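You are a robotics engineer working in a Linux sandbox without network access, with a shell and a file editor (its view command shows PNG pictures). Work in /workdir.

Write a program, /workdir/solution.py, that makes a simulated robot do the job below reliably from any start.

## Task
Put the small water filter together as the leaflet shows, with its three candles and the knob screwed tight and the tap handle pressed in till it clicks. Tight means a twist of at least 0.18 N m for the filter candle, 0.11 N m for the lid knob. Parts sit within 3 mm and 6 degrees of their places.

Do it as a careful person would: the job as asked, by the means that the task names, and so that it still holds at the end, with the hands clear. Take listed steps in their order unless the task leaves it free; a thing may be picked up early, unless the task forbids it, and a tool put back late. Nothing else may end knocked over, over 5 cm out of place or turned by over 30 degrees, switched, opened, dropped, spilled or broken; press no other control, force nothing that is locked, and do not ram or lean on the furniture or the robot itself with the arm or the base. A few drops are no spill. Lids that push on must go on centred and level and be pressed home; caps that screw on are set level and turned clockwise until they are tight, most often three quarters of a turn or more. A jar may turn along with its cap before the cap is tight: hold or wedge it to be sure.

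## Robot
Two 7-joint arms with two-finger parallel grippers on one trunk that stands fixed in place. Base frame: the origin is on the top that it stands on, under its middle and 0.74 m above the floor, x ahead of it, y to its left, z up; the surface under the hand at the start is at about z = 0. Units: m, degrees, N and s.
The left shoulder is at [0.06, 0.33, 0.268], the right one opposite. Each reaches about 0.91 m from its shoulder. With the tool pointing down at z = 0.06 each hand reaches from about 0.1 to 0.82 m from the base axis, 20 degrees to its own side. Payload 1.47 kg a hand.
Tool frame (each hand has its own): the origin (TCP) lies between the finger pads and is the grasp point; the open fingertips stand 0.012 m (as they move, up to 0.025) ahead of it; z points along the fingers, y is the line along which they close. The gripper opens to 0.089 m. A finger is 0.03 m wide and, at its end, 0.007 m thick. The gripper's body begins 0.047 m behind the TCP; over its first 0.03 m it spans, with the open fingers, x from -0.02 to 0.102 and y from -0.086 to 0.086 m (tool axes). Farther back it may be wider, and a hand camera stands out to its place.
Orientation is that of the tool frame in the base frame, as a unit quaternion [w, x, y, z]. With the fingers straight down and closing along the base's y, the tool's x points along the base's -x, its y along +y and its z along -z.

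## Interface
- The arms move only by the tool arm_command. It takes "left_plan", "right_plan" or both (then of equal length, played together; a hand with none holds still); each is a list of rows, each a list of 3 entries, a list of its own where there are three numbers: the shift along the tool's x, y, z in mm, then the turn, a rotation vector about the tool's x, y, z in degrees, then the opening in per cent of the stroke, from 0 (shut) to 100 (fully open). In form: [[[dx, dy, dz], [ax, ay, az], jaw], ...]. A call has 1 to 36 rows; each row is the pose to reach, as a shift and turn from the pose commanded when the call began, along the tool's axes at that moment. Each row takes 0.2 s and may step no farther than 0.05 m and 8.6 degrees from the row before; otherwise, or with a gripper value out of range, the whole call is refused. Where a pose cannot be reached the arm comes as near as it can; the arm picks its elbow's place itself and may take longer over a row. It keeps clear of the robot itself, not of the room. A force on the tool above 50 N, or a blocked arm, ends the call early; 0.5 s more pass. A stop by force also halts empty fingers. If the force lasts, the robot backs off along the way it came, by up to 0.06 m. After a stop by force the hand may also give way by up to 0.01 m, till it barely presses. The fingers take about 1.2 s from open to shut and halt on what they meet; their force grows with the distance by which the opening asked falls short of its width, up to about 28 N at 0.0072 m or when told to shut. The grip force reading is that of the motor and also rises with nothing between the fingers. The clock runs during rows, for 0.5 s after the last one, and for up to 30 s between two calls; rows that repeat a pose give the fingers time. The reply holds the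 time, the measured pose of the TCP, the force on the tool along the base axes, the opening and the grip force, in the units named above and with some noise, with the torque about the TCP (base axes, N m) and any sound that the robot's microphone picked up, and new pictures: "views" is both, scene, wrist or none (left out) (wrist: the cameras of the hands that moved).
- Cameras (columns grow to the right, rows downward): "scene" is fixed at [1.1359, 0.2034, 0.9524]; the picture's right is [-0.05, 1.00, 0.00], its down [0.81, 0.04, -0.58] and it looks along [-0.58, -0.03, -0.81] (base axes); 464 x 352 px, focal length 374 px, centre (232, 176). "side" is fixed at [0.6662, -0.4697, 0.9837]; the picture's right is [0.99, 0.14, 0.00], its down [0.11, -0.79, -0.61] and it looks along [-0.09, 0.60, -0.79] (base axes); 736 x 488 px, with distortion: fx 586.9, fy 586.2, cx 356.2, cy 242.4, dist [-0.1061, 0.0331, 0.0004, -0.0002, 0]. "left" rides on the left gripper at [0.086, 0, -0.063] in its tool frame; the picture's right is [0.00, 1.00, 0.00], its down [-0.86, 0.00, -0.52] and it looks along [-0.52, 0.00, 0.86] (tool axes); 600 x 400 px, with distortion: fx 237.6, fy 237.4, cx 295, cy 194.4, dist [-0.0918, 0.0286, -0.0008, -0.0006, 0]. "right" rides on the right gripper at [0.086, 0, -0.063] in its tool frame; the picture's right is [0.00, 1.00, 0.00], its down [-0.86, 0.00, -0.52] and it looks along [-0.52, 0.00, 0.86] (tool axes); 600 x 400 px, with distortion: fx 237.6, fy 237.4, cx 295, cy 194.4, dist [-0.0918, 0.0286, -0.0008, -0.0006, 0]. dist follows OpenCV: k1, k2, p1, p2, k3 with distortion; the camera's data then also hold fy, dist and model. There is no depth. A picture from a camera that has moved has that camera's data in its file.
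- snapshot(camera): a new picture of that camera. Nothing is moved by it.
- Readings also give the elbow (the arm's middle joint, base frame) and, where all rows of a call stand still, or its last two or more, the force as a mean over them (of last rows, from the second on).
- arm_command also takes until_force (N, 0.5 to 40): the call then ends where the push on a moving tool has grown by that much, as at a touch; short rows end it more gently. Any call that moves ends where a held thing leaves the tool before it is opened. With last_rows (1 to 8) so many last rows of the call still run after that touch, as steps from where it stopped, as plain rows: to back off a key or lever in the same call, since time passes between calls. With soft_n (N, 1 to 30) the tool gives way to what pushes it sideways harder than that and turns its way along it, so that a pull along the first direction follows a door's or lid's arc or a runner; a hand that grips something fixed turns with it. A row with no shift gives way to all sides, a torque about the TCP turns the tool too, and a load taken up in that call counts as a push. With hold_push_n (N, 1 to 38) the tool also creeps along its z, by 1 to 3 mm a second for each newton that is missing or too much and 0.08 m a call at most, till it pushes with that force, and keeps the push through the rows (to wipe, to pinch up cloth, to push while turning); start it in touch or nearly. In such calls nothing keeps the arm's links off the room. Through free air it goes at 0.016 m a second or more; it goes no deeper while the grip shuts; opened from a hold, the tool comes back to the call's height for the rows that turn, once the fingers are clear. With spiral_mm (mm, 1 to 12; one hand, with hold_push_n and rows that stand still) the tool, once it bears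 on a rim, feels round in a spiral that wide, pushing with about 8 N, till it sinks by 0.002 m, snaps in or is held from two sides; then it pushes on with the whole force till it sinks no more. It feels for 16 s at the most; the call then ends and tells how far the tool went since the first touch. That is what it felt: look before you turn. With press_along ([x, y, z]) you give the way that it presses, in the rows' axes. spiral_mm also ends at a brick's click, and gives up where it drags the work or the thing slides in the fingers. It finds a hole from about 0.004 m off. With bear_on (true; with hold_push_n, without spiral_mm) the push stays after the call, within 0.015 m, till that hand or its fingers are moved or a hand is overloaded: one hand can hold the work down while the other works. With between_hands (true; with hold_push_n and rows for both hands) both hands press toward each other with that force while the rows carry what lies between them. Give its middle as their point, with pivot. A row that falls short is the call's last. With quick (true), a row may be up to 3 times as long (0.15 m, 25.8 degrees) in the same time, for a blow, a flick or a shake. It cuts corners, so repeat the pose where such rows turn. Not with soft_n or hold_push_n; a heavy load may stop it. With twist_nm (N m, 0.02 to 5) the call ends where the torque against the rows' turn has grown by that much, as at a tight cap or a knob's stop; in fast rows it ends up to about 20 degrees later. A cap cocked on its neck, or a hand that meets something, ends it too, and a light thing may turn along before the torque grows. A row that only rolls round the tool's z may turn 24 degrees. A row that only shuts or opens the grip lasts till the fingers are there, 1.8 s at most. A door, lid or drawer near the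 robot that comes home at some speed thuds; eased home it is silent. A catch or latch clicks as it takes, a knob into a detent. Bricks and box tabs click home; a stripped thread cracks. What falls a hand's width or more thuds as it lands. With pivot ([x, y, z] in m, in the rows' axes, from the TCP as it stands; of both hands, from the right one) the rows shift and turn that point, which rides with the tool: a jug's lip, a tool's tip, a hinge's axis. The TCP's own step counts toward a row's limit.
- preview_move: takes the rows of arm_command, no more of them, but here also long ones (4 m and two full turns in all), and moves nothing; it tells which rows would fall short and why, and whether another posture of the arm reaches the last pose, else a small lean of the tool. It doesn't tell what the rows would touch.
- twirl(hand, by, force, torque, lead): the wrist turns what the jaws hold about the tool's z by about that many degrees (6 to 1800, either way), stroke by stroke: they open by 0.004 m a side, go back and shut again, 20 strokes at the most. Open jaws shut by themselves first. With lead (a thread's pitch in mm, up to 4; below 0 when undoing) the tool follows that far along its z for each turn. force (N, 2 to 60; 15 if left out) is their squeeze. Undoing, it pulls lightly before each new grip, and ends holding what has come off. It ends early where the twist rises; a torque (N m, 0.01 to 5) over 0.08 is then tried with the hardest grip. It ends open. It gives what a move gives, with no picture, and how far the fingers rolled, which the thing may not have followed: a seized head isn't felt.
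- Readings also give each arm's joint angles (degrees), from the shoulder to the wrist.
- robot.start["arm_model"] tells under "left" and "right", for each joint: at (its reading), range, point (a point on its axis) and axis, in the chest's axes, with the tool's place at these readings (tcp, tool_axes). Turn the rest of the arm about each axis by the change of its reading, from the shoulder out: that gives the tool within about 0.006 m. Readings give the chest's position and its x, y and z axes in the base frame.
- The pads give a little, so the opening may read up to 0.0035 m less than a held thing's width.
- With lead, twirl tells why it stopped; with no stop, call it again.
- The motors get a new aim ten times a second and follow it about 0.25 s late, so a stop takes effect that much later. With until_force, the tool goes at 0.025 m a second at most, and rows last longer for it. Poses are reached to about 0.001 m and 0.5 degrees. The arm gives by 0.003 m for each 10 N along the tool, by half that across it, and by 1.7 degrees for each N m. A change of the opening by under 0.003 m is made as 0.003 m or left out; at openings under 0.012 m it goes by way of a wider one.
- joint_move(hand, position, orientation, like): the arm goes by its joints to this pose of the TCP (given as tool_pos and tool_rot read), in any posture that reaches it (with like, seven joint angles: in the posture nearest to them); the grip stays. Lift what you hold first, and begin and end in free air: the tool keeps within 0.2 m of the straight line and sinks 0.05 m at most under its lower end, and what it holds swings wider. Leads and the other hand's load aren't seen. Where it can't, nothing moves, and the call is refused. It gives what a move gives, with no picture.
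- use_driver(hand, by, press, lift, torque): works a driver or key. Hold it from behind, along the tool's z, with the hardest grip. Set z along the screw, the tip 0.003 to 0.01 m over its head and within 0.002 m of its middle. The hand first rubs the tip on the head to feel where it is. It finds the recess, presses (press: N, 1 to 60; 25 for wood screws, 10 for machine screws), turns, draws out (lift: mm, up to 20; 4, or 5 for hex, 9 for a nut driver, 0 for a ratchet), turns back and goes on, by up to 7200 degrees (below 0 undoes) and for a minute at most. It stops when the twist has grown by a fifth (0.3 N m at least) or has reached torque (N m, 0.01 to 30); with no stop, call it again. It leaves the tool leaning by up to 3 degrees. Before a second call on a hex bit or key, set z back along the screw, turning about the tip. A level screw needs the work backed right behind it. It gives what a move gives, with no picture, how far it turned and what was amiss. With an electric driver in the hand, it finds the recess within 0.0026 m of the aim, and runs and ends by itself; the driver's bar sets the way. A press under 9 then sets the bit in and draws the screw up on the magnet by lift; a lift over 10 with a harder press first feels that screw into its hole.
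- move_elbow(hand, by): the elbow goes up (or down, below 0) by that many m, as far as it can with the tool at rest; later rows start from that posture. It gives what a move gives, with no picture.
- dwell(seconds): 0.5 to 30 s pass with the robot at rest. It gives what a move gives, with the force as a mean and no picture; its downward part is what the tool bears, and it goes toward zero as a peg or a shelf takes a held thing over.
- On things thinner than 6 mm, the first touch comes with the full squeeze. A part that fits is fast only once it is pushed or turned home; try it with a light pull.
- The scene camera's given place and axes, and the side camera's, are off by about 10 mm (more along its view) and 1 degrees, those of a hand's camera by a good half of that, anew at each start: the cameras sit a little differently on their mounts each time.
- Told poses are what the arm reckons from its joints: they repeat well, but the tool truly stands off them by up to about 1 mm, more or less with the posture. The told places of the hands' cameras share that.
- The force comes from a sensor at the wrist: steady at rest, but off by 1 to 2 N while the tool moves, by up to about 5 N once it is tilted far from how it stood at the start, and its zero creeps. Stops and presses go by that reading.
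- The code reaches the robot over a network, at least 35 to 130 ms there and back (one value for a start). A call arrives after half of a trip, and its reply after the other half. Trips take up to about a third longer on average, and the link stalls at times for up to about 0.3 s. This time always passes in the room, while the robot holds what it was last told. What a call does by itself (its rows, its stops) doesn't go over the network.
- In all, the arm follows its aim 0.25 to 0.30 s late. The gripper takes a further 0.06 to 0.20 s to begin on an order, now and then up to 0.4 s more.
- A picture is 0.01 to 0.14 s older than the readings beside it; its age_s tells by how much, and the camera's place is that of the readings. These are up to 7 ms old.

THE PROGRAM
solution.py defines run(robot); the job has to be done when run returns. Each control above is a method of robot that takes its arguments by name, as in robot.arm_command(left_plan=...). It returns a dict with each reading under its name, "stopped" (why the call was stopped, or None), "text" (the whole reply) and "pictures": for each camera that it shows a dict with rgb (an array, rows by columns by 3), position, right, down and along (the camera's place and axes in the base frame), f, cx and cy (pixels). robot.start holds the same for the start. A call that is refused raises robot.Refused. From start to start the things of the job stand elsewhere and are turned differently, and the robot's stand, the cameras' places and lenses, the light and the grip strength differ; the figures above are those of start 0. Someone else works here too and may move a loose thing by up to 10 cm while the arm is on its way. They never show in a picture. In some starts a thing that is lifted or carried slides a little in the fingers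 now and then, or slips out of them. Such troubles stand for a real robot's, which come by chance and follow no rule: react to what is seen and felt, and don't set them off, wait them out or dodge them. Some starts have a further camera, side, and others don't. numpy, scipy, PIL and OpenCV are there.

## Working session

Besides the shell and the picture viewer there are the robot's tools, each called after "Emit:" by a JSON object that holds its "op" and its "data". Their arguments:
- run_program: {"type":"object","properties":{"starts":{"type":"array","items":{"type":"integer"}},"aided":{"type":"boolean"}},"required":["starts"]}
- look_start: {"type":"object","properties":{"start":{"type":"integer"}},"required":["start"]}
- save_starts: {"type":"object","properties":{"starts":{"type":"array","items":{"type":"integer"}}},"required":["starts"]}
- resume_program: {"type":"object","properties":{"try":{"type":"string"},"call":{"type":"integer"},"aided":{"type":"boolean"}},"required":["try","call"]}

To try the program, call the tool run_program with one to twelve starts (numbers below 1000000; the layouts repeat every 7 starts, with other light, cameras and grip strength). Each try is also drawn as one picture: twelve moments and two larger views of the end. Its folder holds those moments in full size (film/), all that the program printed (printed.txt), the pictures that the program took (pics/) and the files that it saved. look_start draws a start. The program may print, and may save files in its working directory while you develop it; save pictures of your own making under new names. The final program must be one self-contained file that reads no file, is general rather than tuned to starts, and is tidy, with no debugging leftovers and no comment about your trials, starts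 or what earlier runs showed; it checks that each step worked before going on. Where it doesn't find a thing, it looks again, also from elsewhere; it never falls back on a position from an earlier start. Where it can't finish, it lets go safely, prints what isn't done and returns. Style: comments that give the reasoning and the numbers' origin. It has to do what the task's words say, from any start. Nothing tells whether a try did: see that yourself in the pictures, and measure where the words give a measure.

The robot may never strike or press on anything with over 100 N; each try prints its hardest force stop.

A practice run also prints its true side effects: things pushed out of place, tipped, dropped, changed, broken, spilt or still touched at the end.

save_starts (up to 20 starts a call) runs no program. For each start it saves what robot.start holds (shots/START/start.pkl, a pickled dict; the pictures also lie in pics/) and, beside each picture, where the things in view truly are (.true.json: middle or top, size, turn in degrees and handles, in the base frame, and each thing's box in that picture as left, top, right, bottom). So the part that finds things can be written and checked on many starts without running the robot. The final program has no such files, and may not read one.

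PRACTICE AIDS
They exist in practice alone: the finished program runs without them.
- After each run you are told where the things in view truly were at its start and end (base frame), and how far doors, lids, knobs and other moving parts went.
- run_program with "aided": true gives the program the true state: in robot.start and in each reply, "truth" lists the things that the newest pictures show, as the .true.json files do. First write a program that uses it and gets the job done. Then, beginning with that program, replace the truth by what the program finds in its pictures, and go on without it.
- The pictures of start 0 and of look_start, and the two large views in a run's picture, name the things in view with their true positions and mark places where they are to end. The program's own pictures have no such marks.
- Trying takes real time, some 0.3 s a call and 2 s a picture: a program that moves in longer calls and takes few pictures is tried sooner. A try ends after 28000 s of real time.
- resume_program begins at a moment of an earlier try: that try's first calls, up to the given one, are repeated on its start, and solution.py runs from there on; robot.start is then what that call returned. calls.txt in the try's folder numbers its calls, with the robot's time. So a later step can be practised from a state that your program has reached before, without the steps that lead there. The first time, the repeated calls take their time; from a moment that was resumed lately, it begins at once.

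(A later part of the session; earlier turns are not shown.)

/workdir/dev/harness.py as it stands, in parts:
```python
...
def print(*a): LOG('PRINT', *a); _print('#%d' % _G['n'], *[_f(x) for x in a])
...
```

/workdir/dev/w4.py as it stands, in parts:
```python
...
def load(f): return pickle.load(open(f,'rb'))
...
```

```bash
cd /workdir; grep -A12 "===== 6" runs/043_start110/log.txt | cut -c1-200; grep -E "^#(30[5-9]|31[0-9]|32[0-6]) " runs/043_start110/moves.txt | cut -c1-220; echo; grep -A8 "===== 12" runs/043_start112/log.txt | cut -c1-200;  grep -E "^#(66[0-9]|67[0-2]) " runs/043_start112/moves.txt | cut -c1-220; echo; grep -E "^#(73[5-9]|74[0-4]|80[3-9]) " runs/043_start107/moves.txt | cut -c1-220
```

```text
#302 t449 ===== 6 seal 3
#307 t455 check plate 0.98 [-0.17 -0.51  0.  ] [41.9  0.   0. ]
#307 t455 check stud 1 [-0.2   0.24  0.  ] [0. 0. 0.]
#313 t467 pick seal 1 [-0.43  0.16] [646.6 -31.3   0.  -30.5   0.    0. ]
#323 t486 heard thud
#323 t486 PRINT seal 3: stopped (left hand): the held thing left the tool
#324 t487 heard thud, thud
#356 t531 found [('chamber', [324.0, -125.0], -1), ('gasket', [138.0, 70.0], -1), ('lid', [743.0, 141.0], -1), ('strainer', [139.0, 69.0], -1), ('candle', [386.0, 254.0], -1), ('candle', [561.0, 417.0
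#375 t562 PRINT seal 3: the seal is neither on the table nor on the filter
#409 t608 found [('chamber', [324.0, -125.0], -1), ('gasket', [138.0, 69.0], -1), ('lid', [742.0, 141.0], -1), ('strainer', [139.0, 68.0], -1), ('candle', [561.0, 416.0], -1), ('candle', [737.0, 439.0
#428 t641 PRINT seal 3: the seal is neither on the table nor on the filter
#462 t688 found [('chamber', [324.0, -125.0], -1), ('gasket', [138.0, 69.0], -1), ('lid', [743.0, 140.0], -1), ('strainer', [139.0, 68.0], -1), ('candle', [737.0, 441.0], -1), ('candle', [386.0, 254.0
#481 t721 PRINT seal 3: the seal is neither on the table nor on the filter
#305 t454.2 arm_command l  [405.3  94.2 259. ] o22.0 g0.1 F[-0.3, 0.2, 0.2] M[-0.04, -0.06, 0.01] j7 -43.2  
#306 t455.3 dwell l  [405.2  94.3 259. ] o22.0 g0.1 F[-0.1, 0.4, -0.1] M[-0.07, -0.02, 0.01] j7 -43.2  
#308 t457.0 arm_command l  [405.3  94.2 314.6] o22.0 g0.0 F[-0.1, 0.4, 0.2] M[-0.06, -0.03, 0.01] j7 -43.2  
#309 t459.7 joint_move l  [582.2   3.6 315.1] o22.0 g0.0 F[0.0, 0.3, 0.2] M[-0.06, -0.01, 0.01] j7 3.1  
#310 t461.3 arm_command l  [581.6   3.7 191.9] o44.0 g0.2 F[0.2, 0.3, 0.0] M[-0.04, 0.02, 0.02] j7 3.0  
#311 t465.7 arm_command l {'until_force': 10} [581.5   3.8  95.2] o44.0 g0.1 F[-0.3, 0.3, 0.3] M[-0.06, -0.06, 0.01] j7 3.0  
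#312 t466.8 dwell l  [581.5   3.7  95.2] o44.0 g0.0 F[-0.3, 0.4, 0.2] M[-0.07, -0.05, 0.01] j7 3.0  
#314 t470.8 arm_command l {'until_force': 10} [646.9 -31.   95.3] o44.0 g0.0 F[0.2, 0.3, 0.3] M[-0.05, 0.02, 0.01] j7 1.5  
#315 t473.5 arm_command l {'until_force': 10} [646.3 -31.1  42.5] o44.0 g0.0 F[0.2, 0.1, 0.3] M[-0.02, 0.02, 0.02] j7 0.6  
#316 t474.7 dwell l  [646.3 -31.1  42.8] o44.0 g0.0 F[0.2, 0.2, 0.2] M[-0.03, 0.01, 0.02] j7 0.6  
#317 t475.5 arm_command l  [647.4 -31.1  42.5] o44.0 g0.1 F[0.0, 0.5, 0.3] M[-0.07, -0.02, 0.02] j7 1.0  
#318 t476.5 arm_command l  [646.4 -32.1  43.9] o44.0 g0.1 F[0.1, 0.3, 0.1] M[-0.05, 0.0, 0.01] j7 1.1  
#319 t477.8 arm_command l {'until_force': 4} [646.9 -31.   26.2] o44.0 g0.1 F[0.1, 0.4, 0.0] M[-0.08, 0.0, 0.02] j7 1.0  
#320 t480.4 arm_command l  [647.  -31.1  26.5] o26.5 g9.5 F[-1.0, 1.1, 2.3] M[-0.06, 0.02, 0.04] j7 1.1  
#321 t482.0 arm_command l  [647.5 -31.7 135.2] o26.5 g9.3 F[0.1, -0.1, 0.2] M[-0.01, 0.01, 0.01] j7 1.2  
#322 t483.9 arm_command l  [599.8  -2.8 317.2] o26.0 g8.9 F[0.0, 0.7, 0.1] M[-0.12, 0.0, 0.02] j7 1.3  
#323 t485.6 joint_move l  [492.2   1.8 336.5] o22.4 g0.1 F[-0.5, 0.1, 1.9] M[-0.08, -0.05, 0.01] j7 -22.7 stopped (left hand): the held thing left the tool thud
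#324 t486.7 dwell l  [493.4   2.5 334.3] o22.4 g0.0 F[0.3, 0.1, 0.3] M[-0.02, 0.03, 0.02] j7 -22.4  thud, thud
#326 t487.9 dwell l  [493.4   2.5 334.2] o22.4 g0.1 F[0.1, 0.1, 0.3] M[-0.02, 0.01, 0.02] j7 -22.4  

#657 t999 ===== 12 the chamber
#663 t1008 pick chamber 0.9815 [ 0.31 -0.49] [349.7 -78.8   0.   17.5   0.    0. ]
#670 t1017 PRINT the chamber: the fingers met something beside the chamber
#704 t1065 stray chamber 0.91 [ 281.5 -156.8] 4
#704 t1065 lie chamber [(0, 0.87), (0, 0.84), (0, 0.8), (90, 0.61)] [ 285.5 -154.5   57.5] [-5.5  0. ]
#704 t1065 stray chamber 0.8 [ 263.1 -226.1] 4
#704 t1065 lie chamber [(1, 0.87), (0, 0.84), (0, 0.8), (91, 0.61)] [ 285.3 -154.3   58.1] [27.4  0.6]
#704 t1065 found [('lid', [755.0, 162.0], -1), ('strainer', [178.0, 11.0], -1), ('knob', [562.0, 202.0], -1), ('chamber', [285.0, -154.0], 0)] []
#723 t1104 lie chamber [(0, 0.86), (0, 0.83), (0, 0.79), (90, 0.57)] [ 285.9 -153.8   59. ] [-4.   0.1]
#660 t1005.5 arm_command l  [326.1 -52.  263. ] o23.6 g0.0 F[0.5, 0.4, -0.2] M[-0.04, 0.06, 0.01] j7 6.9  
#661 t1007.1 arm_command l {'until_force': 10} [325.4 -52.  239.3] o23.6 g0.1 F[0.2, 0.3, 0.3] M[-0.05, 0.01, 0.0] j7 7.1  
#662 t1008.2 dwell l  [325.4 -51.7 239.3] o23.6 g0.1 F[0.2, 0.2, 0.3] M[-0.03, 0.01, 0.0] j7 7.1  
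#664 t1010.0 arm_command l  [ 291.2 -109.1  239.8] o23.6 g0.0 F[0.0, 0.3, -0.1] M[-0.04, 0.0, 0.0] j7 0.7  
#665 t1011.0 arm_command l  [ 291.8 -109.1  190.5] o23.6 g0.1 F[0.3, 0.4, 0.0] M[-0.06, 0.04, 0.0] j7 1.3  
#666 t1013.3 arm_command l {'until_force': 10} [ 291.8 -108.7  149.8] o23.6 g0.1 F[0.2, 0.2, 0.1] M[-0.02, 0.02, 0.01] j7 1.9  
#667 t1014.3 dwell l  [ 291.7 -108.7  150.3] o23.6 g0.1 F[-0.2, 0.5, 0.0] M[-0.08, -0.03, 0.01] j7 1.9  
#668 t1015.2 arm_command l  [ 293.  -108.5  150.1] o23.6 g0.1 F[0.2, 0.4, 0.0] M[-0.06, 0.02, 0.0] j7 1.8  
#669 t1016.0 arm_command l  [ 291.4 -108.8  150.1] o23.6 g0.1 F[0.0, 0.3, -0.1] M[-0.04, 0.0, 0.01] j7 2.0  
#670 t1017.4 arm_command l {'until_force': 4} [ 291.6 -109.9  140.1] o23.6 g0.0 F[0.1, 0.6, 0.9] M[-0.01, 0.04, 0.01] j7 2.4 stopped in row 1 (left hand): UF 
#671 t1018.4 dwell l  [ 291.6 -109.8  140.1] o23.6 g0.0 F[-0.1, 0.5, 0.4] M[-0.02, 0.01, 0.01] j7 2.3  

#736 t1162.8 arm_command l  [743.6 154.9 154.8] o35.8 g0.0 F[-0.1, 0.2, -0.6] M[-0.06, -0.06, -0.01] j7 -4.5  
#737 t1164.2 arm_command l  [743.1 156.   78.9] o35.8 g0.0 F[-1.0, 0.2, -0.8] M[-0.03, -0.16, 0.01] j7 -4.7  
#738 t1165.3 dwell l  [743.4 155.8  79.4] o35.8 g0.1 F[-0.4, 0.1, -0.8] M[-0.03, -0.1, 0.01] j7 -4.7  
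#739 t1166.2 arm_command l  [743.4 154.6  78.2] o35.8 g0.1 F[-0.1, 0.1, -0.8] M[-0.03, -0.06, -0.01] j7 -4.6  
#740 t1167.1 arm_command l  [743.4 154.9  79.6] o35.8 g0.1 F[-0.2, 0.1, -0.4] M[-0.02, -0.05, 0.0] j7 -4.6  
#741 t1169.1 arm_command l {'until_force': 4} [742.9 155.7  45.7] o35.8 g0.1 F[-0.4, -0.2, -0.6] M[0.0, -0.08, 0.02] j7 -4.7  
#742 t1170.5 arm_command l  [743.  155.7  45.5] o17.9 g27.8 F[-0.8, 0.3, 0.2] M[0.04, -0.18, 0.02] j7 -4.8  
#743 t1172.3 arm_command l  [742.4 155.9 155.9] o0.0 g23.2 F[-0.5, 0.1, -0.5] M[-0.02, -0.1, 0.01] j7 -3.8 stopped in row 4 (left hand): the held thing left the tool 
#744 t1173.4 dwell l  [742.4 155.9 155.8] o0.0 g22.5 F[-0.5, 0.1, -0.6] M[-0.02, -0.1, 0.0] j7 -3.8  
#803 t1276.6 arm_command l  [753.1 159.8  78.7] o35.8 g0.1 F[-0.3, 0.3, -1.0] M[-0.05, -0.07, 0.0] j7 1.1  
#804 t1277.8 dwell l  [753.2 159.6  79.3] o35.8 g0.1 F[-0.2, 0.4, -0.7] M[-0.06, -0.08, -0.01] j7 1.1  
#805 t1278.6 arm_command l  [754.3 159.6  79.1] o35.8 g0.0 F[-0.5, 0.0, -0.6] M[-0.01, -0.1, 0.01] j7 1.0  
#806 t1279.5 arm_command l  [753.  159.4  78.9] o35.8 g0.1 F[-0.8, 0.2, -0.8] M[-0.03, -0.16, 0.01] j7 1.1  
#807 t1281.7 arm_command l {'until_force': 4} [753.8 159.5  45.6] o35.8 g0.0 F[-0.7, 0.1, -0.8] M[-0.02, -0.15, 0.0] j7 1.2  
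#808 t1283.1 arm_command l  [753.8 159.5  45.6] o17.6 g27.9 F[-1.2, 0.3, -0.8] M[-0.03, -0.19, 0.01] j7 1.2  
#809 t1284.7 arm_command l  [753.9 160.  147.4] o0.0 g22.3 F[-0.5, 0.1, -0.9] M[-0.02, -0.11, 0.01] j7 0.4 stopped in row 4 (left hand): the held thing left the tool 
```

```bash
cd /workdir; grep -E "^#(8[3-9]|9[0-7]|21[5-9]|22[0-8]) " runs/043_start108/moves.txt | cut -c1-220; grep -l "left the tool" runs/*/moves.txt | wc -l; for f in $(grep -l "left the tool" runs/*/moves.txt); do grep -B1 "left the tool" $f | sed "s|^|$(basename $(dirname $f)) |" | cut -c1-110; done | head -90
```

```text
#83 t126.1 joint_move l  [497.7 156.8 315. ] o88.7 g0.1 F[-0.2, -0.1, -0.2] M[0.02, -0.03, 0.0] j7 52.7  
#84 t127.7 arm_command l  [498.9 156.8 166.1] o46.5 g0.1 F[0.1, -0.1, 0.0] M[0.03, 0.0, 0.0] j7 52.4  
#85 t128.8 dwell l  [498.6 156.8 166.2] o46.5 g0.1 F[-0.2, 0.0, 0.0] M[0.01, -0.03, 0.0] j7 52.4  
#87 t130.4 arm_command l  [561.3 194.  166.1] o46.5 g0.1 F[-0.2, -0.2, -0.2] M[0.04, -0.02, 0.0] j7 45.6  
#88 t134.9 arm_command l {'until_force': 10} [561.  195.3  71.4] o46.5 g0.0 F[-0.5, 0.0, -0.2] M[0.01, -0.09, -0.01] j7 45.0  
#89 t135.9 dwell l  [561.  195.4  71.6] o46.5 g0.0 F[-0.3, -0.2, -0.1] M[0.04, -0.04, 0.0] j7 45.0  
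#90 t136.8 arm_command l  [560.8 194.6  70.2] o46.5 g0.1 F[-0.2, -0.4, -0.2] M[0.06, -0.04, 0.01] j7 45.2  
#91 t137.6 arm_command l  [560.8 194.2  70.9] o46.5 g0.0 F[-0.2, -0.2, -0.1] M[0.04, -0.02, 0.0] j7 44.7  
#92 t139.1 arm_command l {'until_force': 4} [561.6 195.5  49.7] o46.5 g0.1 F[-0.2, -0.1, 0.1] M[0.03, -0.03, -0.01] j7 45.2  
#93 t140.7 arm_command l  [561.1 195.3  49.5] o0.0 g21.7 F[-0.1, -0.3, 0.1] M[0.06, -0.02, 0.0] j7 45.6  
#94 t141.7 dwell l  [561.1 195.3  49.5] o0.0 g21.1 F[-0.2, -0.2, 0.1] M[0.04, -0.02, 0.0] j7 45.6  
#96 t142.9 dwell l  [561.1 195.3  49.6] o0.0 g21.3 F[-0.2, -0.3, 0.1] M[0.05, -0.02, 0.0] j7 45.6  
#97 t144.1 arm_command l  [561.1 195.3  49.5] o9.9 g0.0 F[-0.1, -0.4, 0.1] M[0.07, -0.01, 0.0] j7 45.6  
#215 t348.4 arm_command r {'until_force': 10} [ 528.  -114.7   66.1] o48.4 g0.1 F[-0.3, -0.2, 0.5] M[0.05, -0.06, 0.0] j7 -12.5  
#216 t349.4 dwell l  [450.1 330.1 350.6] o48.0 g0.1 F[-0.1, -0.2, 0.2] M[0.04, -0.01, 0.0] j7 0.2  
#217 t350.4 arm_command r  [ 527.9 -114.6   64.7] o48.4 g0.1 F[-0.3, -0.5, 0.5] M[0.07, -0.06, -0.01] j7 -12.5  
#218 t351.2 arm_command r  [ 528.2 -115.    66.2] o48.4 g0.0 F[0.0, -0.3, 0.2] M[0.04, -0.01, -0.01] j7 -12.5  
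#219 t353.2 arm_command r {'until_force': 4} [ 527.1 -115.2   29.5] o48.4 g0.3 F[-0.4, -0.4, -0.2] M[0.03, -0.02, 0.0] j7 -12.2  
#220 t354.4 arm_command r  [ 527.1 -114.8   29.9] o38.1 g28.0 F[-0.2, -0.1, 0.5] M[0.02, -0.06, 0.02] j7 -12.2  
#221 t355.8 arm_command r  [ 526.8 -114.7  139.5] o38.1 g27.8 F[-0.2, -0.6, -0.5] M[0.04, 0.01, -0.02] j7 -13.7  
#222 t357.7 arm_command r  [ 526.2 -114.   326.1] o38.1 g28.0 F[0.2, 0.1, -0.3] M[-0.02, 0.04, 0.0] j7 -18.4  
#223 t360.2 joint_move r  [533.5 -97.4 326.8] o38.1 g27.3 F[0.4, -0.1, 0.0] M[0.01, 0.07, 0.0] j7 -92.1  
#224 t362.2 arm_command r  [532.5 -97.7 195.3] o0.0 g8.1 F[-0.6, -1.5, -0.7] M[0.17, -0.02, -0.12] j7 -128.1 stopped in row 8 (right hand): the held thing left the tool thud
#225 t363.3 dwell l  [450.1 330.1 350.6] o48.0 g0.0 F[-0.3, -0.1, 0.2] M[0.04, -0.03, 0.0] j7 0.2  
#226 t365.6 arm_command r  [533.3 -98.2 314.4] o0.0 g22.3 F[0.1, -0.2, 0.1] M[0.03, 0.03, 0.0] j7 -92.4  
#227 t368.3 joint_move r  [ 300.  -450.2  349.6] o0.0 g22.3 F[0.3, -0.1, 0.2] M[0.02, 0.05, 0.0] j7 3.6  
#228 t369.4 dwell l  [450.1 330.1 350.6] o48.0 g0.0 F[-0.2, -0.1, 0.1] M[0.04, -0.02, 0.0] j7 0.2  
18
026_start2 #253 t345.9 arm_command l  [612.1  94.   26.6] o27.2 g8.4 F[-0.1, -0.3, 0.0] M[0.05, -0.02, 0.0] j7
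026_start2 #255 t347.0 arm_command l  [611.   94.5  91.3] o27.2 g0.0 F[-0.2, -0.1, -0.7] M[0.02, -0.03, 0.01] 
026_start2 --
026_start2 #327 t448.1 arm_command l {'until_force': 4} [668.3  44.7  26.3] o44.4 g0.0 F[0.1, -0.2, 0.2] M[0.0
026_start2 #328 t450.1 arm_command l  [668.4  44.5  26.8] o28.0 g3.3 F[0.4, -0.3, -0.1] M[0.04, 0.04, -0.01] j
027_start4 #310 t418.1 arm_command l {'until_force': 24} [459.6  96.  171.5] o11.6 g12.0 F[-1.6, 1.6, 1.8] M[0
027_start4 #311 t419.0 arm_command l  [458.2  95.3 208.5] o16.0 g0.1 F[0.0, 0.1, -0.1] M[0.0, 0.0, -0.01] j7 5
027_start5 #298 t421.9 dwell l  [439.   79.6 196.4] o28.1 g1.9 F[0.0, 1.0, -0.5] M[-0.13, -0.02, -0.02] j7 84.
027_start5 #300 t423.5 arm_command l {'until_force': 4} [439.4  79.5 182.8] o27.5 g1.5 F[0.5, 1.7, 1.9] M[-0.1
028_start7 #284 t394.8 dwell l  [588.6 429.3  94.4] o14.0 g27.6 F[0.6, -0.5, 0.2] M[0.06, 0.04, -0.01] j7 -0.4
028_start7 #286 t396.4 arm_command l  [587.4 429.1 246.9] o0.0 g22.7 F[0.1, -0.7, -0.6] M[0.11, 0.02, -0.01] j
033_start3 #150 t233.7 arm_command l {'until_force': 4} [646.3 110.8  27. ] o44.0 g0.1 F[0.0, 0.0, 0.3] M[0.0,
033_start3 #151 t235.6 arm_command l  [646.2 110.7  26.1] o28.0 g3.0 F[-0.2, 0.0, 0.1] M[0.0, -0.03, 0.0] j7 -
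034_start26 #227 t307.7 dwell l  [598.1 110.   26.3] o32.3 g0.0 F[0.3, 0.3, 0.0] M[-0.04, 0.04, 0.01] j7 -12.5
034_start26 #228 t308.9 arm_command l  [598.2 110.   52.5] o24.8 g19.1 F[0.4, 0.1, 0.1] M[-0.02, 0.07, 0.0] j7
034_start26 --
034_start26 #327 t441.1 dwell l  [646.  -30.9  26.3] o37.0 g0.3 F[0.3, 0.5, -0.1] M[-0.08, 0.05, 0.02] j7 -2.0
034_start26 #329 t443.1 arm_command l  [646.5 -30.8 135.7] o27.7 g0.1 F[0.3, 0.6, -0.2] M[-0.1, 0.04, 0.01] j7
036_start26 #189 t275.1 dwell l  [619.3 286.5  41.7] o13.9 g28.0 F[0.3, 0.0, -0.3] M[0.07, 0.08, 0.04] j7 -11.
036_start26 #191 t276.4 arm_command l  [618.8 286.5 145.9] o0.0 g21.5 F[0.0, 0.2, -0.8] M[-0.02, 0.02, 0.01] j
036_start26 --
036_start26 #267 t395.7 dwell l  [622.1 288.6  42.7] o13.9 g27.8 F[0.1, 0.1, 0.6] M[0.1, 0.05, 0.02] j7 -10.0 
036_start26 #269 t397.2 arm_command l  [620.8 288.6 187.1] o0.0 g22.6 F[0.4, 0.3, -0.4] M[-0.04, 0.07, 0.01] j
036_start26 --
036_start26 #862 t1223.8 dwell l  [588.7 341.9  72.1] o38.3 g27.7 F[0.5, 1.2, 0.0] M[-0.18, 0.12, 0.02] j7 2.7
036_start26 #864 t1225.3 arm_command l  [588.1 342.2 199.7] o0.0 g17.2 F[0.5, 0.7, -0.1] M[-0.12, 0.11, 0.04] 
036_start26 --
036_start26 #1036 t1474.4 dwell l  [191.6  98.4  51.6] o8.9 g27.8 F[0.7, 0.7, -0.4] M[-0.13, 0.13, 0.03] j7 1.
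036_start26 #1038 t1475.9 arm_command l  [191.7  98.6 199.3] o0.0 g22.7 F[0.7, 1.3, -1.0] M[-0.2, 0.16, 0.04] 
037_start100 #487 t706.1 arm_command l  [606.2 436.2  71.9] o38.8 g27.8 F[-1.2, -0.2, 0.9] M[0.01, -0.2, 0.0] 
037_start100 #488 t707.6 arm_command l  [605.9 436.7 216.3] o0.0 g16.7 F[-0.8, -0.4, 0.1] M[0.06, -0.12, 0.0] 
037_start101 #331 t483.7 arm_command l  [430.4  55.5 171.9] o16.4 g3.4 F[0.9, 0.2, 27.5] M[0.06, 0.18, 0.02] j
037_start101 #332 t485.1 arm_command l  [428.1  56.9 171.9] o16.4 g0.5 F[1.1, 0.2, 0.6] M[-0.02, 0.06, -0.01] 
037_start104 #91 t144.3 joint_move l  [480.1 -15.  338.6] o38.0 g26.7 F[0.2, 0.1, -0.2] M[-0.01, 0.03, 0.01] j
037_start104 #92 t146.3 arm_command l  [479.8 -13.1 133.3] o4.4 g1.6 F[0.1, -0.1, 0.4] M[0.0, 0.01, 0.01] j7 2
037_start104 --
037_start104 #761 t1126.0 joint_move l  [360.7  88.7 317.1] o6.8 g27.6 F[-0.1, -0.1, -0.5] M[0.01, -0.03, 0.01
037_start104 #762 t1127.3 arm_command l  [360.2  88.8 200.2] o0.0 g20.0 F[0.0, -0.2, 0.2] M[0.01, -0.03, 0.0] 
038_start30 #331 t492.2 arm_command l  [364.8  83.6 171.9] o16.4 g1.3 F[0.3, -0.2, 25.0] M[0.12, 0.16, 0.03] j
038_start30 #332 t493.7 arm_command l  [362.5  86.5 172.1] o16.4 g1.2 F[1.8, -0.2, 0.0] M[0.0, 0.03, 0.01] j7 
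038_start31 #90 t139.9 dwell l  [602.2 305.7  42.3] o13.9 g27.8 F[0.6, -0.2, -0.5] M[0.12, 0.11, 0.0] j7 -14.3
038_start31 #92 t141.6 arm_command l  [601.6 305.8 202.5] o0.0 g20.2 F[-0.2, 0.0, -1.0] M[0.01, -0.03, 0.0] j7
038_start33 #309 t462.2 arm_command l  [461.4 196.8  32.3] o27.7 g27.8 F[0.3, -0.2, -0.2] M[0.0, 0.03, 0.0] j7
038_start33 #310 t464.1 arm_command l  [460.6 196.4 233.1] o0.0 g22.5 F[0.1, 0.1, -0.1] M[0.0, 0.03, 0.0] j7 1
038_start34 #502 t791.8 arm_command l  [334.6  38.2 179.8] o16.8 g2.2 F[0.0, -0.4, 35.4] M[0.21, -0.04, 0.03] 
038_start34 #503 t793.3 arm_command l  [329.7  42.  179.9] o15.6 g0.1 F[-1.1, 0.1, 1.3] M[0.09, -0.07, 0.0] j7
038_start34 --
038_start34 #561 t879.6 arm_command l  [335.1  37.8 179.6] o17.1 g2.6 F[-0.7, 1.1, 36.9] M[0.31, 0.04, 0.01] j
038_start34 #562 t881.2 arm_command l  [329.8  41.5 179.9] o15.6 g0.1 F[-1.2, -0.1, 0.8] M[0.06, -0.1, 0.01] j
042_start47 #92 t141.6 dwell l  [618.8 286.5  42.9] o14.0 g27.8 F[0.2, 0.2, 0.3] M[-0.08, -0.03, 0.02] j7 -10.
042_start47 #94 t143.0 arm_command l  [619.4 286.7 155.4] o0.0 g22.5 F[0.3, 0.3, -0.3] M[-0.04, 0.03, -0.01] j
043_start107 #742 t1170.5 arm_command l  [743.  155.7  45.5] o17.9 g27.8 F[-0.8, 0.3, 0.2] M[0.04, -0.18, 0.02
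043_start107 #743 t1172.3 arm_command l  [742.4 155.9 155.9] o0.0 g23.2 F[-0.5, 0.1, -0.5] M[-0.02, -0.1, 0.01
043_start107 --
043_start107 #808 t1283.1 arm_command l  [753.8 159.5  45.6] o17.6 g27.9 F[-1.2, 0.3, -0.8] M[-0.03, -0.19, 0.
043_start107 #809 t1284.7 arm_command l  [753.9 160.  147.4] o0.0 g22.3 F[-0.5, 0.1, -0.9] M[-0.02, -0.11, 0.0
043_start108 #223 t360.2 joint_move r  [533.5 -97.4 326.8] o38.1 g27.3 F[0.4, -0.1, 0.0] M[0.01, 0.07, 0.0] j7
043_start108 #224 t362.2 arm_command r  [532.5 -97.7 195.3] o0.0 g8.1 F[-0.6, -1.5, -0.7] M[0.17, -0.02, -0.12
043_start110 #322 t483.9 arm_command l  [599.8  -2.8 317.2] o26.0 g8.9 F[0.0, 0.7, 0.1] M[-0.12, 0.0, 0.02] j7
043_start110 #323 t485.6 joint_move l  [492.2   1.8 336.5] o22.4 g0.1 F[-0.5, 0.1, 1.9] M[-0.08, -0.05, 0.01] 
```

```bash
cd /workdir; ls runs/043_start108/ | head -40; python3 - <<'E'
import pickle,glob,cv2,numpy as np
fs=sorted(glob.glob('/workdir/runs/043_start108/*.pkl'))
sel=[f for f in fs if 80<=int(f.split('/')[-1][:4])<=96]
print(sel)
ims=[pickle.load(open(f,'rb'))['pic']['rgb'] for f in sel]
cv2.imwrite('/workdir/tmp/k.png',np.hstack(ims)[...,::-1])
E
```

```text
0006_00.pkl
0009_00.pkl
0012_00.pkl
0015_00.pkl
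0018_00.pkl
0021_00.pkl
0024_00.pkl
0027_00.pkl
0030_00.pkl
0033_00.pkl
0038_00.pkl
0043_00.pkl
0049_00.pkl
0055_00.pkl
0061_00.pkl
0066_00.pkl
0071_01.pkl
0076_01.pkl
0081_01.pkl
0086_01.pkl
0095_01trouble.pkl
0101_01.pkl
0104_01.pkl
0107_01.pkl
0110_01.pkl
0113_01.pkl
0116_01.pkl
0119_01.pkl
0122_01.pkl
0125_01.pkl
0128_01.pkl
0132_01.pkl
0137_01.pkl
0142_01.pkl
0148_01.pkl
0153_01.pkl
0159_01.pkl
0164_01.pkl
0191_01.pkl
0197_01.pkl
['/workdir/runs/043_start108/0081_01.pkl', '/workdir/runs/043_start108/0086_01.pkl', '/workdir/runs/043_start108/0095_01trouble.pkl']
```

```bash
cd /workdir; cat > dev/x7.py <<'E'
import re,glob,sys
import numpy as np
rx=re.compile(r'#(\d+) t([\d.]+) (\w+) ([lr]) (\{.*\})? *\[(.*?)\] o([\d.]+) g([\d.]+)')
for f in sorted(glob.glob('/workdir/runs/0[34]*/moves.txt')):
    if f.split('/')[3][:3]<'036': continue
    L=[(int(m[1]),m[3],m[4],np.array(m[6].split(),float),float(m[7]),float(m[8]),'left the tool' in l) for l in open(f) for m in [rx.match(l)] if m]
    for i,(n,name,h,p,o,g,lost) in enumerate(L):
        if i and g>5 and L[i-1][5]<1 and o>3 and p[2]<130 and L[i-1][4]>o+4 and i+1<len(L) and (L[i+1][3][2]>p[2]+50 or i+2<len(L) and L[i+2][3][2]>p[2]+50):
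            s=[]
            for q in L[i:i+9]:
                if q[2]!=h or q[1]=='dwell': continue
                s.append(q)
                if q[6] or (len(s)>2 and q[3][2]<s[-2][3][2]-30): break
            if max(abs(q[4]-o) for q in s)>0.35:
                print(f.split('/')[3],n,' '.join(f'z{q[3][2]:.0f}:{q[4]}/{q[5]:.0f}'+('!' if q[6] else '') for q in s))
E
python3 dev/x7.py; grep -h "TRUTH over" runs/03[4-9]*/log.txt runs/042*/log.txt | sed 's/.*TRUTH over //' | python3 -c "
import sys,re
import numpy as np
n=0
for l in sys.stdin:
    m=re.match(r'(\w+) off \[(.*?)\] tool \[(.*?)\] tilt (\S+)',l); t=np.array(m[3].split(),float); n+=1
    if abs(t).max()>2.2 or float(m[4])>2: print(m[1],t,m[4])
print(n)"
```

```text
036_start17 330 z26:26.5/10 z104:26.5/10 z104:26.5/10 z104:59.2/0 z133:59.2/0
036_start17 407 z27:26.5/9 z136:26.7/11 z316:26.5/9 z317:26.0/9 z196:26.0/9
036_start17 810 z32:14.0/29 z147:14.0/28 z147:14.0/28 z147:46.7/0 z178:46.7/0
036_start18 232 z27:27.0/10 z118:27.0/10 z118:27.0/10 z118:59.3/0 z148:59.3/0
036_start18 826 z119:5.3/27 z256:5.3/27 z257:4.9/27 z257:38.8/0 z287:38.8/0
036_start20 89 z49:38.1/26 z177:38.1/27 z178:38.1/27 z178:62.0/0 z208:62.0/0
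036_start20 390 z95:13.6/28 z244:13.6/28 z244:13.6/28 z244:51.3/0 z274:51.3/0
036_start20 517 z42:14.1/28 z156:14.1/28 z157:14.1/28 z156:45.1/0 z186:45.1/0
036_start21 227 z27:26.8/14 z316:26.4/13 z318:26.4/13 z196:26.4/13
036_start21 372 z72:38.8/27 z216:38.8/27 z216:38.8/27 z216:68.8/0 z246:68.8/0
036_start21 915 z46:18.0/28 z188:18.0/28 z188:18.0/28 z189:51.2/0 z218:51.2/0
036_start22 89 z49:38.0/28 z140:38.0/28 z140:38.0/28 z140:61.9/0 z171:61.9/0
036_start22 261 z29:38.0/28 z29:47.9/0 z139:47.9/0 z315:47.9/0 z350:47.9/0
036_start22 534 z26:27.4/12 z106:27.4/12 z105:27.4/11 z105:59.7/0 z135:59.7/0
036_start22 662 z72:38.4/27 z207:38.4/27 z207:38.4/27 z207:69.5/0 z237:69.5/0
036_start22 1056 z52:8.4/28 z150:8.4/29 z150:8.4/28 z151:36.9/0 z180:36.9/0
036_start22 1269 z46:17.5/28 z175:17.5/28 z175:17.5/28 z175:51.3/0 z204:51.3/0
036_start22 1371 z31:33.4/28 z101:33.4/28 z102:33.4/28 z102:63.1/0 z132:63.1/0
036_start23 192 z43:13.9/28 z134:13.9/28 z135:13.9/28 z134:45.3/0 z164:45.3/0
036_start23 411 z27:26.7/10 z176:26.7/10 z176:26.7/10 z176:59.2/0 z206:59.2/0
036_start26 188 z42:13.9/28 z146:0.0/22!
036_start26 266 z43:13.9/28 z187:0.0/23!
036_start26 344 z42:13.9/28 z332:13.9/28 z332:13.5/28 z191:13.5/28
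036_start26 621 z71:38.3/28 z162:38.3/28 z162:38.3/28 z162:69.6/0 z193:69.6/0
036_start26 861 z72:38.3/28 z200:0.0/17!
036_start26 1035 z52:8.9/28 z199:0.0/23!
036_start26 1232 z31:33.3/28 z122:33.3/27 z122:33.3/28 z122:63.7/0 z152:63.7/0
036_start26 1300 z29:35.3/28 z358:35.3/28 z358:35.3/28 z70:34.3/28
037_start100 233 z43:14.0/28 z334:14.0/28 z333:14.0/28 z192:13.6/28
037_start100 357 z26:25.6/11 z137:28.0/6 z316:25.6/11 z316:25.6/11 z196:25.6/11
037_start100 487 z72:38.8/28 z216:0.0/17!
037_start100 537 z72:38.8/27 z182:38.8/28 z362:38.8/28 z361:38.8/28 z242:38.4/28
037_start100 674 z31:38.4/28 z140:38.4/28 z347:38.4/28 z348:38.4/28 z150:38.0/28
037_start100 907 z46:17.6/28 z156:17.6/28 z338:17.6/28 z338:17.6/28 z328:17.6/28 z305:17.6/28 z305:36.0/0 z353:36.0/0
037_start103 697 z46:18.0/28 z155:18.0/28 z339:18.0/27 z338:18.0/28 z328:18.0/28 z305:18.0/28 z305:36.0/0 z353:36.0/0
037_start104 89 z49:38.0/27 z339:38.0/27 z339:38.0/27 z133:4.4/2!
037_start104 759 z51:8.7/28 z317:8.7/28 z317:6.8/28 z200:0.0/20!
037_start105 262 z26:27.3/12 z316:27.3/12 z316:26.9/12 z196:26.9/11
037_start106 738 z119:5.3/27 z410:5.3/27 z408:4.8/27 z291:4.8/27
038_start31 89 z42:13.9/28 z202:0.0/20!
038_start31 210 z72:38.4/27 z361:38.4/27 z362:38.4/27 z351:38.4/27 z350:43.7/0 z350:0.0/22
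038_start32 89 z42:14.0/27 z333:14.0/28 z333:14.0/29 z190:13.6/28
038_start32 629 z119:5.2/27 z420:4.8/27 z420:4.8/27 z290:4.8/26
038_start33 91 z43:13.9/28 z334:13.9/29 z333:13.5/28 z192:13.5/28
038_start33 131 z72:38.3/27 z362:38.3/27 z363:38.3/27 z347:38.3/27 z347:43.6/0 z347:0.0/23
038_start33 309 z32:27.7/28 z233:0.0/22!
038_start35 464 z120:5.2/27 z422:5.2/27 z422:5.2/27 z291:4.8/27
038_start36 329 z119:4.8/27 z410:4.8/27 z409:4.8/27 z385:4.8/27 z384:10.0/0 z384:0.0/23
038_start38 166 z72:38.9/27 z363:38.3/26 z362:38.3/26 z316:38.3/26
038_start38 331 z119:4.9/26 z410:4.9/28 z409:4.9/27 z397:4.9/27 z397:9.9/0 z396:0.0/23
038_start39 274 z33:14.1/28 z324:14.1/28 z341:14.1/28 z341:18.9/0 z341:0.0/23
041_start104 881 z120:5.1/27 z410:5.1/27 z410:4.7/27 z359:4.7/27
042_start42 380 z34:38.0/28 z34:48.1/0 z144:48.1/0 z315:48.1/0 z351:48.1/0
042_start43 284 z34:38.0/27 z34:48.0/0 z144:48.0/0 z315:48.0/0 z350:48.0/0
042_start44 174 z27:26.9/12 z317:26.9/12 z317:26.4/11 z239:26.4/11
042_start45 594 z71:38.8/28 z361:38.8/28 z361:38.4/28 z242:38.4/28
042_start46 89 z43:14.0/28 z333:13.6/28 z333:13.6/28 z192:13.6/28
042_start46 345 z33:14.0/28 z323:14.0/28 z343:14.0/28 z343:18.9/0 z342:0.0/23
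042_start46 406 z45:17.8/27 z156:17.8/28 z337:17.8/28 z380:17.8/28 z380:22.0/0 z380:0.0/22
042_start46 467 z30:33.9/28 z358:33.9/28 z388:33.9/28 z388:38.8/0 z388:0.0/23
042_start47 91 z43:14.0/28 z155:0.0/22!
042_start47 277 z32:14.0/28 z323:14.0/28 z337:14.0/28 z337:18.8/0 z337:0.0/23
042_start47 337 z45:17.6/28 z155:17.6/28 z337:17.6/28 z366:17.6/28 z366:22.0/0 z366:0.0/22
042_start47 398 z30:33.6/28 z358:33.6/28 z442:33.6/28 z443:38.8/0 z443:0.0/23
042_start48 198 z33:14.1/28 z323:14.1/28 z338:14.1/28 z338:18.7/0 z338:0.0/23
042_start48 257 z47:18.0/28 z156:18.0/28 z341:18.0/27 z370:18.0/28 z371:22.0/0 z371:0.0/22
042_start48 319 z32:34.1/28 z358:34.1/28 z360:34.1/28 z360:38.7/0 z360:0.0/23
043_start107 659 z50:9.0/28 z315:9.0/28 z316:8.3/28 z265:8.3/28
043_start107 742 z46:17.9/28 z156:0.0/23!
043_start107 808 z46:17.6/28 z147:0.0/22!
043_start108 220 z30:38.1/28 z140:38.1/28 z326:38.1/28 z327:38.1/27 z195:0.0/8!
043_start109 737 z47:18.1/28 z156:18.1/28 z338:18.1/28 z339:18.1/27 z329:18.1/28 z306:18.1/28 z306:35.9/0 z353:35.9/0
043_start110 229 z27:27.2/10 z317:27.2/10 z317:26.7/10 z197:26.7/11
043_start110 320 z26:26.5/10 z135:26.5/9 z317:26.0/9 z336:22.4/0!
043_start111 320 z26:27.1/10 z136:27.1/10 z315:26.7/10 z316:26.7/10 z195:26.7/10
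043_start112 640 z50:8.9/28 z317:8.4/28 z316:8.4/28 z265:8.4/28
seal [-0.04 -0.06  0.1 ] 180
candle [-0.5 -0.1  4.5] 0
handle [-0.2 -0.5  7.8] 1
seal [-0.14  0.25 -0.31] 180
plate [-0.1  0.   3.3] 0
plate [-0.1 -0.1  5.3] 0
chamber [-0.4 -1.1  7.4] 1
chamber [-0.1 -1.3  3.5] 0
chamber [ 0.3 -0.9  3.5] 0
chamber [ 0.2 -0.8  4.8] 1
plate [ 0.4 -0.1  6.7] 0
plate [ 0.2 -0.6  5.6] 0
chamber [ 0.1 -1.3  5.6] 1
chamber [ 0.2 -1.4  9.4] 1
plate [0.5 0.1 3. ] 0
candle [0.  0.6 2.8] 0
chamber [-1.  -2.1  9.9] 1
seal [-0.09 -0.05 -0.09] 180
candle [-1.3 -0.2  5. ] 2
plate [ 0.2 -0.9 10.8] 0
chamber [-0.6  0.3  2.8] 1
chamber [ 1.4 -0.9  4.7] 1
206
```

```bash
cd /workdir; for d in runs/0[234]*; do [ -f $d/log.txt ] && grep -q "TRUTH over" $d/log.txt && grep -h "TRUTH over" $d/log.txt | sed 's/.*TRUTH over //' | python3 -c "
import sys,re
import numpy as np
o=[]
for l in sys.stdin:
    m=re.match(r'(\w+) off \[(.*?)\] tool \[(.*?)\] tilt (\S+)',l)
    if m: o.append((m[1],np.array(m[3].split(),float)[2]))
if any(abs(z)>2 for _,z in o): print('$d'[5:],' '.join(f'{n[:4]}:{z:.1f}' for n,z in o))"; done
```

```text
028_start6 hand:2.8 cart:0.2 plat:-0.1 seal:0.1 seal:0.4 seal:-0.6 cand:0.3 cand:0.1 cand:-0.1 gask:3.5 cham:0.8
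028_start7 hand:3.9 hand:0.5 cart:0.3 plat:2.4 seal:-0.3 seal:-0.2 seal:0.4 cand:-0.0 cand:0.5 cand:0.1 gask:-0.3 cham:2.4 stra:0.1 lid:0.1 knob:-0.2
031_start17 hand:-0.5 cart:4.9 plat:0.2 seal:-0.2 seal:-0.1 seal:-1.0 cand:0.1 cand:-0.9 cand:-0.7 gask:3.2 cham:0.2 stra:-0.4 lid:1.7 knob:0.2
034_start26 hand:-0.2 cart:0.1 plat:-0.5 seal:-0.4 seal:0.2 seal:0.1 cand:4.5
036_start17 hand:7.8 cart:0.1 plat:0.1 seal:-0.1 seal:-0.6 seal:-0.3 cand:-0.1 cand:0.2 cand:-0.4 gask:-0.2 cham:0.4 stra:0.3 lid:-0.9 knob:0.4
036_start26 hand:-0.0 cart:0.0 plat:3.3 seal:0.3 seal:0.1 seal:-0.0 cand:0.1 cand:-0.3 cand:0.1 gask:-0.6 cham:0.4 stra:0.0 lid:-0.4 knob:0.1
038_start32 plat:5.3 cham:0.3 cham:7.4 cham:3.5 cham:3.5 cham:4.8 cham:0.6
038_start33 plat:6.7 cand:-0.1 cand:0.6 cand:-0.4
038_start35 plat:5.6 cham:0.2 cham:0.2 cham:5.6 cham:9.4 cham:0.9
038_start38 plat:3.0 cand:0.1 cand:2.8 cand:-0.1 cham:0.3
038_start39 plat:-0.5 cham:-0.1 cham:9.9
041_start104 gask:8.3 cham:7.6
042_start45 plat:-0.3 seal:0.3 seal:-0.1 seal:-0.1 cand:5.0
042_start46 plat:10.8 plat:-0.1 gask:0.4 cham:2.8
042_start48 plat:-0.3 gask:0.2 cham:4.7
```

```bash
cd /workdir; grep -h "PRINT" runs/0[34]*/log.txt | grep -v "own drop\|plan \|put together\|Not done\|neither" | sed 's/^#[0-9]* t[0-9]* PRINT //' | sort | uniq -c | sort -rn | head -40; grep -H "no longer\|did not close on\|met something" runs/03[4-9]*/log.txt runs/04*/log.txt | cut -c1-150 | awk -F: '!s[$1]++'
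```

```text
     18 the chamber: the chamber met no seat
     13 the tap handle: the fingers met something beside the handle
      8 the knob: the fingers did not close on the knob as they should
      8 the knob: stopped in row 1 (left hand): the arm was blocked (hand on something outside)
      7 the gasket: no gasket is in sight
      7 seal 3: the fingers met something beside the seal
      6 the tap handle: the tank is not seen where it should be
      6 knob it found no way there; nothing moved
      6 candle 3: the candle lies where it cannot be taken
      5 the candle plate: the plate is not where it seemed to be
      5 seal 3: no seal is in sight
      5 handle the fingers met something beside the handle
      4 the chamber: the chamber is not there, only the rim below it
      4 handle the handle does not stand up
      4 handle the fingers did not close on the handle as they should
      4 candle 1: the hand does not get to its place
      3 the strainer: the strainer is not down in its seat
      3 the strainer: the fingers met something beside the strainer
      3 seal the seal lies where it cannot be taken
      3 seal 2: stopped in row 1 (left hand): the held thing left the tool
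      3 knob the fingers met something beside the knob
      3 candle the fingers met something beside the candle
      2 the lid: stopped in row 4 (left hand): the held thing left the tool
      2 the gasket: lost (resumed)
      2 the chamber: the fingers did not close on the chamber as they should
      2 the candle plate: stopped in row 4 (left hand): the held thing left the tool
      2 seal 2: the seal did not go down its stud
      2 seal 2: the fingers did not close on the seal as they should
      2 seal 1: the fingers met something beside the seal
      2 knob the knob does not stand up
      2 handle stopped in row 10 (left hand): the arm was blocked; the commanded pose is now the measured one
      2 candle stopped in row 9 (left hand): the arm was blocked (forearm on something outside); the commanded pose is now the measured one
      2 candle it found no way there; nothing moved
      2 candle 3: the fingers met something beside the candle
      2 candle 1: the fingers did not close on the part to be turned
      1 the tap handle: the tap is not seen where it should be
      1 the tap handle: the handle stands askew in the tap
      1 the tap handle: the fingers did not close on the handle as they should
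      1 the tap handle: stopped in row 8 (right hand): the held thing left the tool
      1 the tap handle: stopped in row 7 (left hand): the held thing left the tool
runs/034_start20/log.txt:#399 t555 PRINT candle 1: the fingers did not close on the part to be turned
runs/034_start26/log.txt:#224 t306 PRINT seal 1: the fingers did not close on the seal as they should
runs/036_start20/log.txt:#171 t288 PRINT the tap handle: the fingers met something beside the handle
runs/036_start21/log.txt:#1017 t1409 PRINT the knob: the fingers did not close on the knob as they should
runs/037_start106/log.txt:#143 t205 PRINT the cartridge: the fingers did not close on the cartridge as they should
runs/038_start30/log.txt:#397 t581 PRINT seal 3: the fingers met something beside the seal
runs/038_start31/log.txt:#556 t861 PRINT candle 3: the fingers met something beside the candle
runs/038_start32/log.txt:#211 t304 PRINT the chamber: the fingers did not close on the chamber as they should
runs/038_start33/log.txt:#650 t1016 PRINT the gasket: the fingers met something beside the gasket
runs/038_start34/log.txt:#424 t679 PRINT seal 2: the fingers met something beside the seal
runs/038_start35/log.txt:#126 t182 PRINT the chamber: the fingers did not close on the chamber as they should
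runs/038_start39/log.txt:#369 t577 PRINT the strainer: the fingers met something beside the strainer
runs/042_start45/log.txt:#198 t326 PRINT seal 1: the fingers met something beside the seal
runs/042_start46/log.txt:#529 t798 PRINT the knob: the fingers did not close on the knob as they should
runs/043_start108/log.txt:#93 t141 PRINT the tap handle: the fingers did not close on the handle as they should
runs/043_start112/log.txt:#670 t1017 PRINT the chamber: the fingers met something beside the chamber
```

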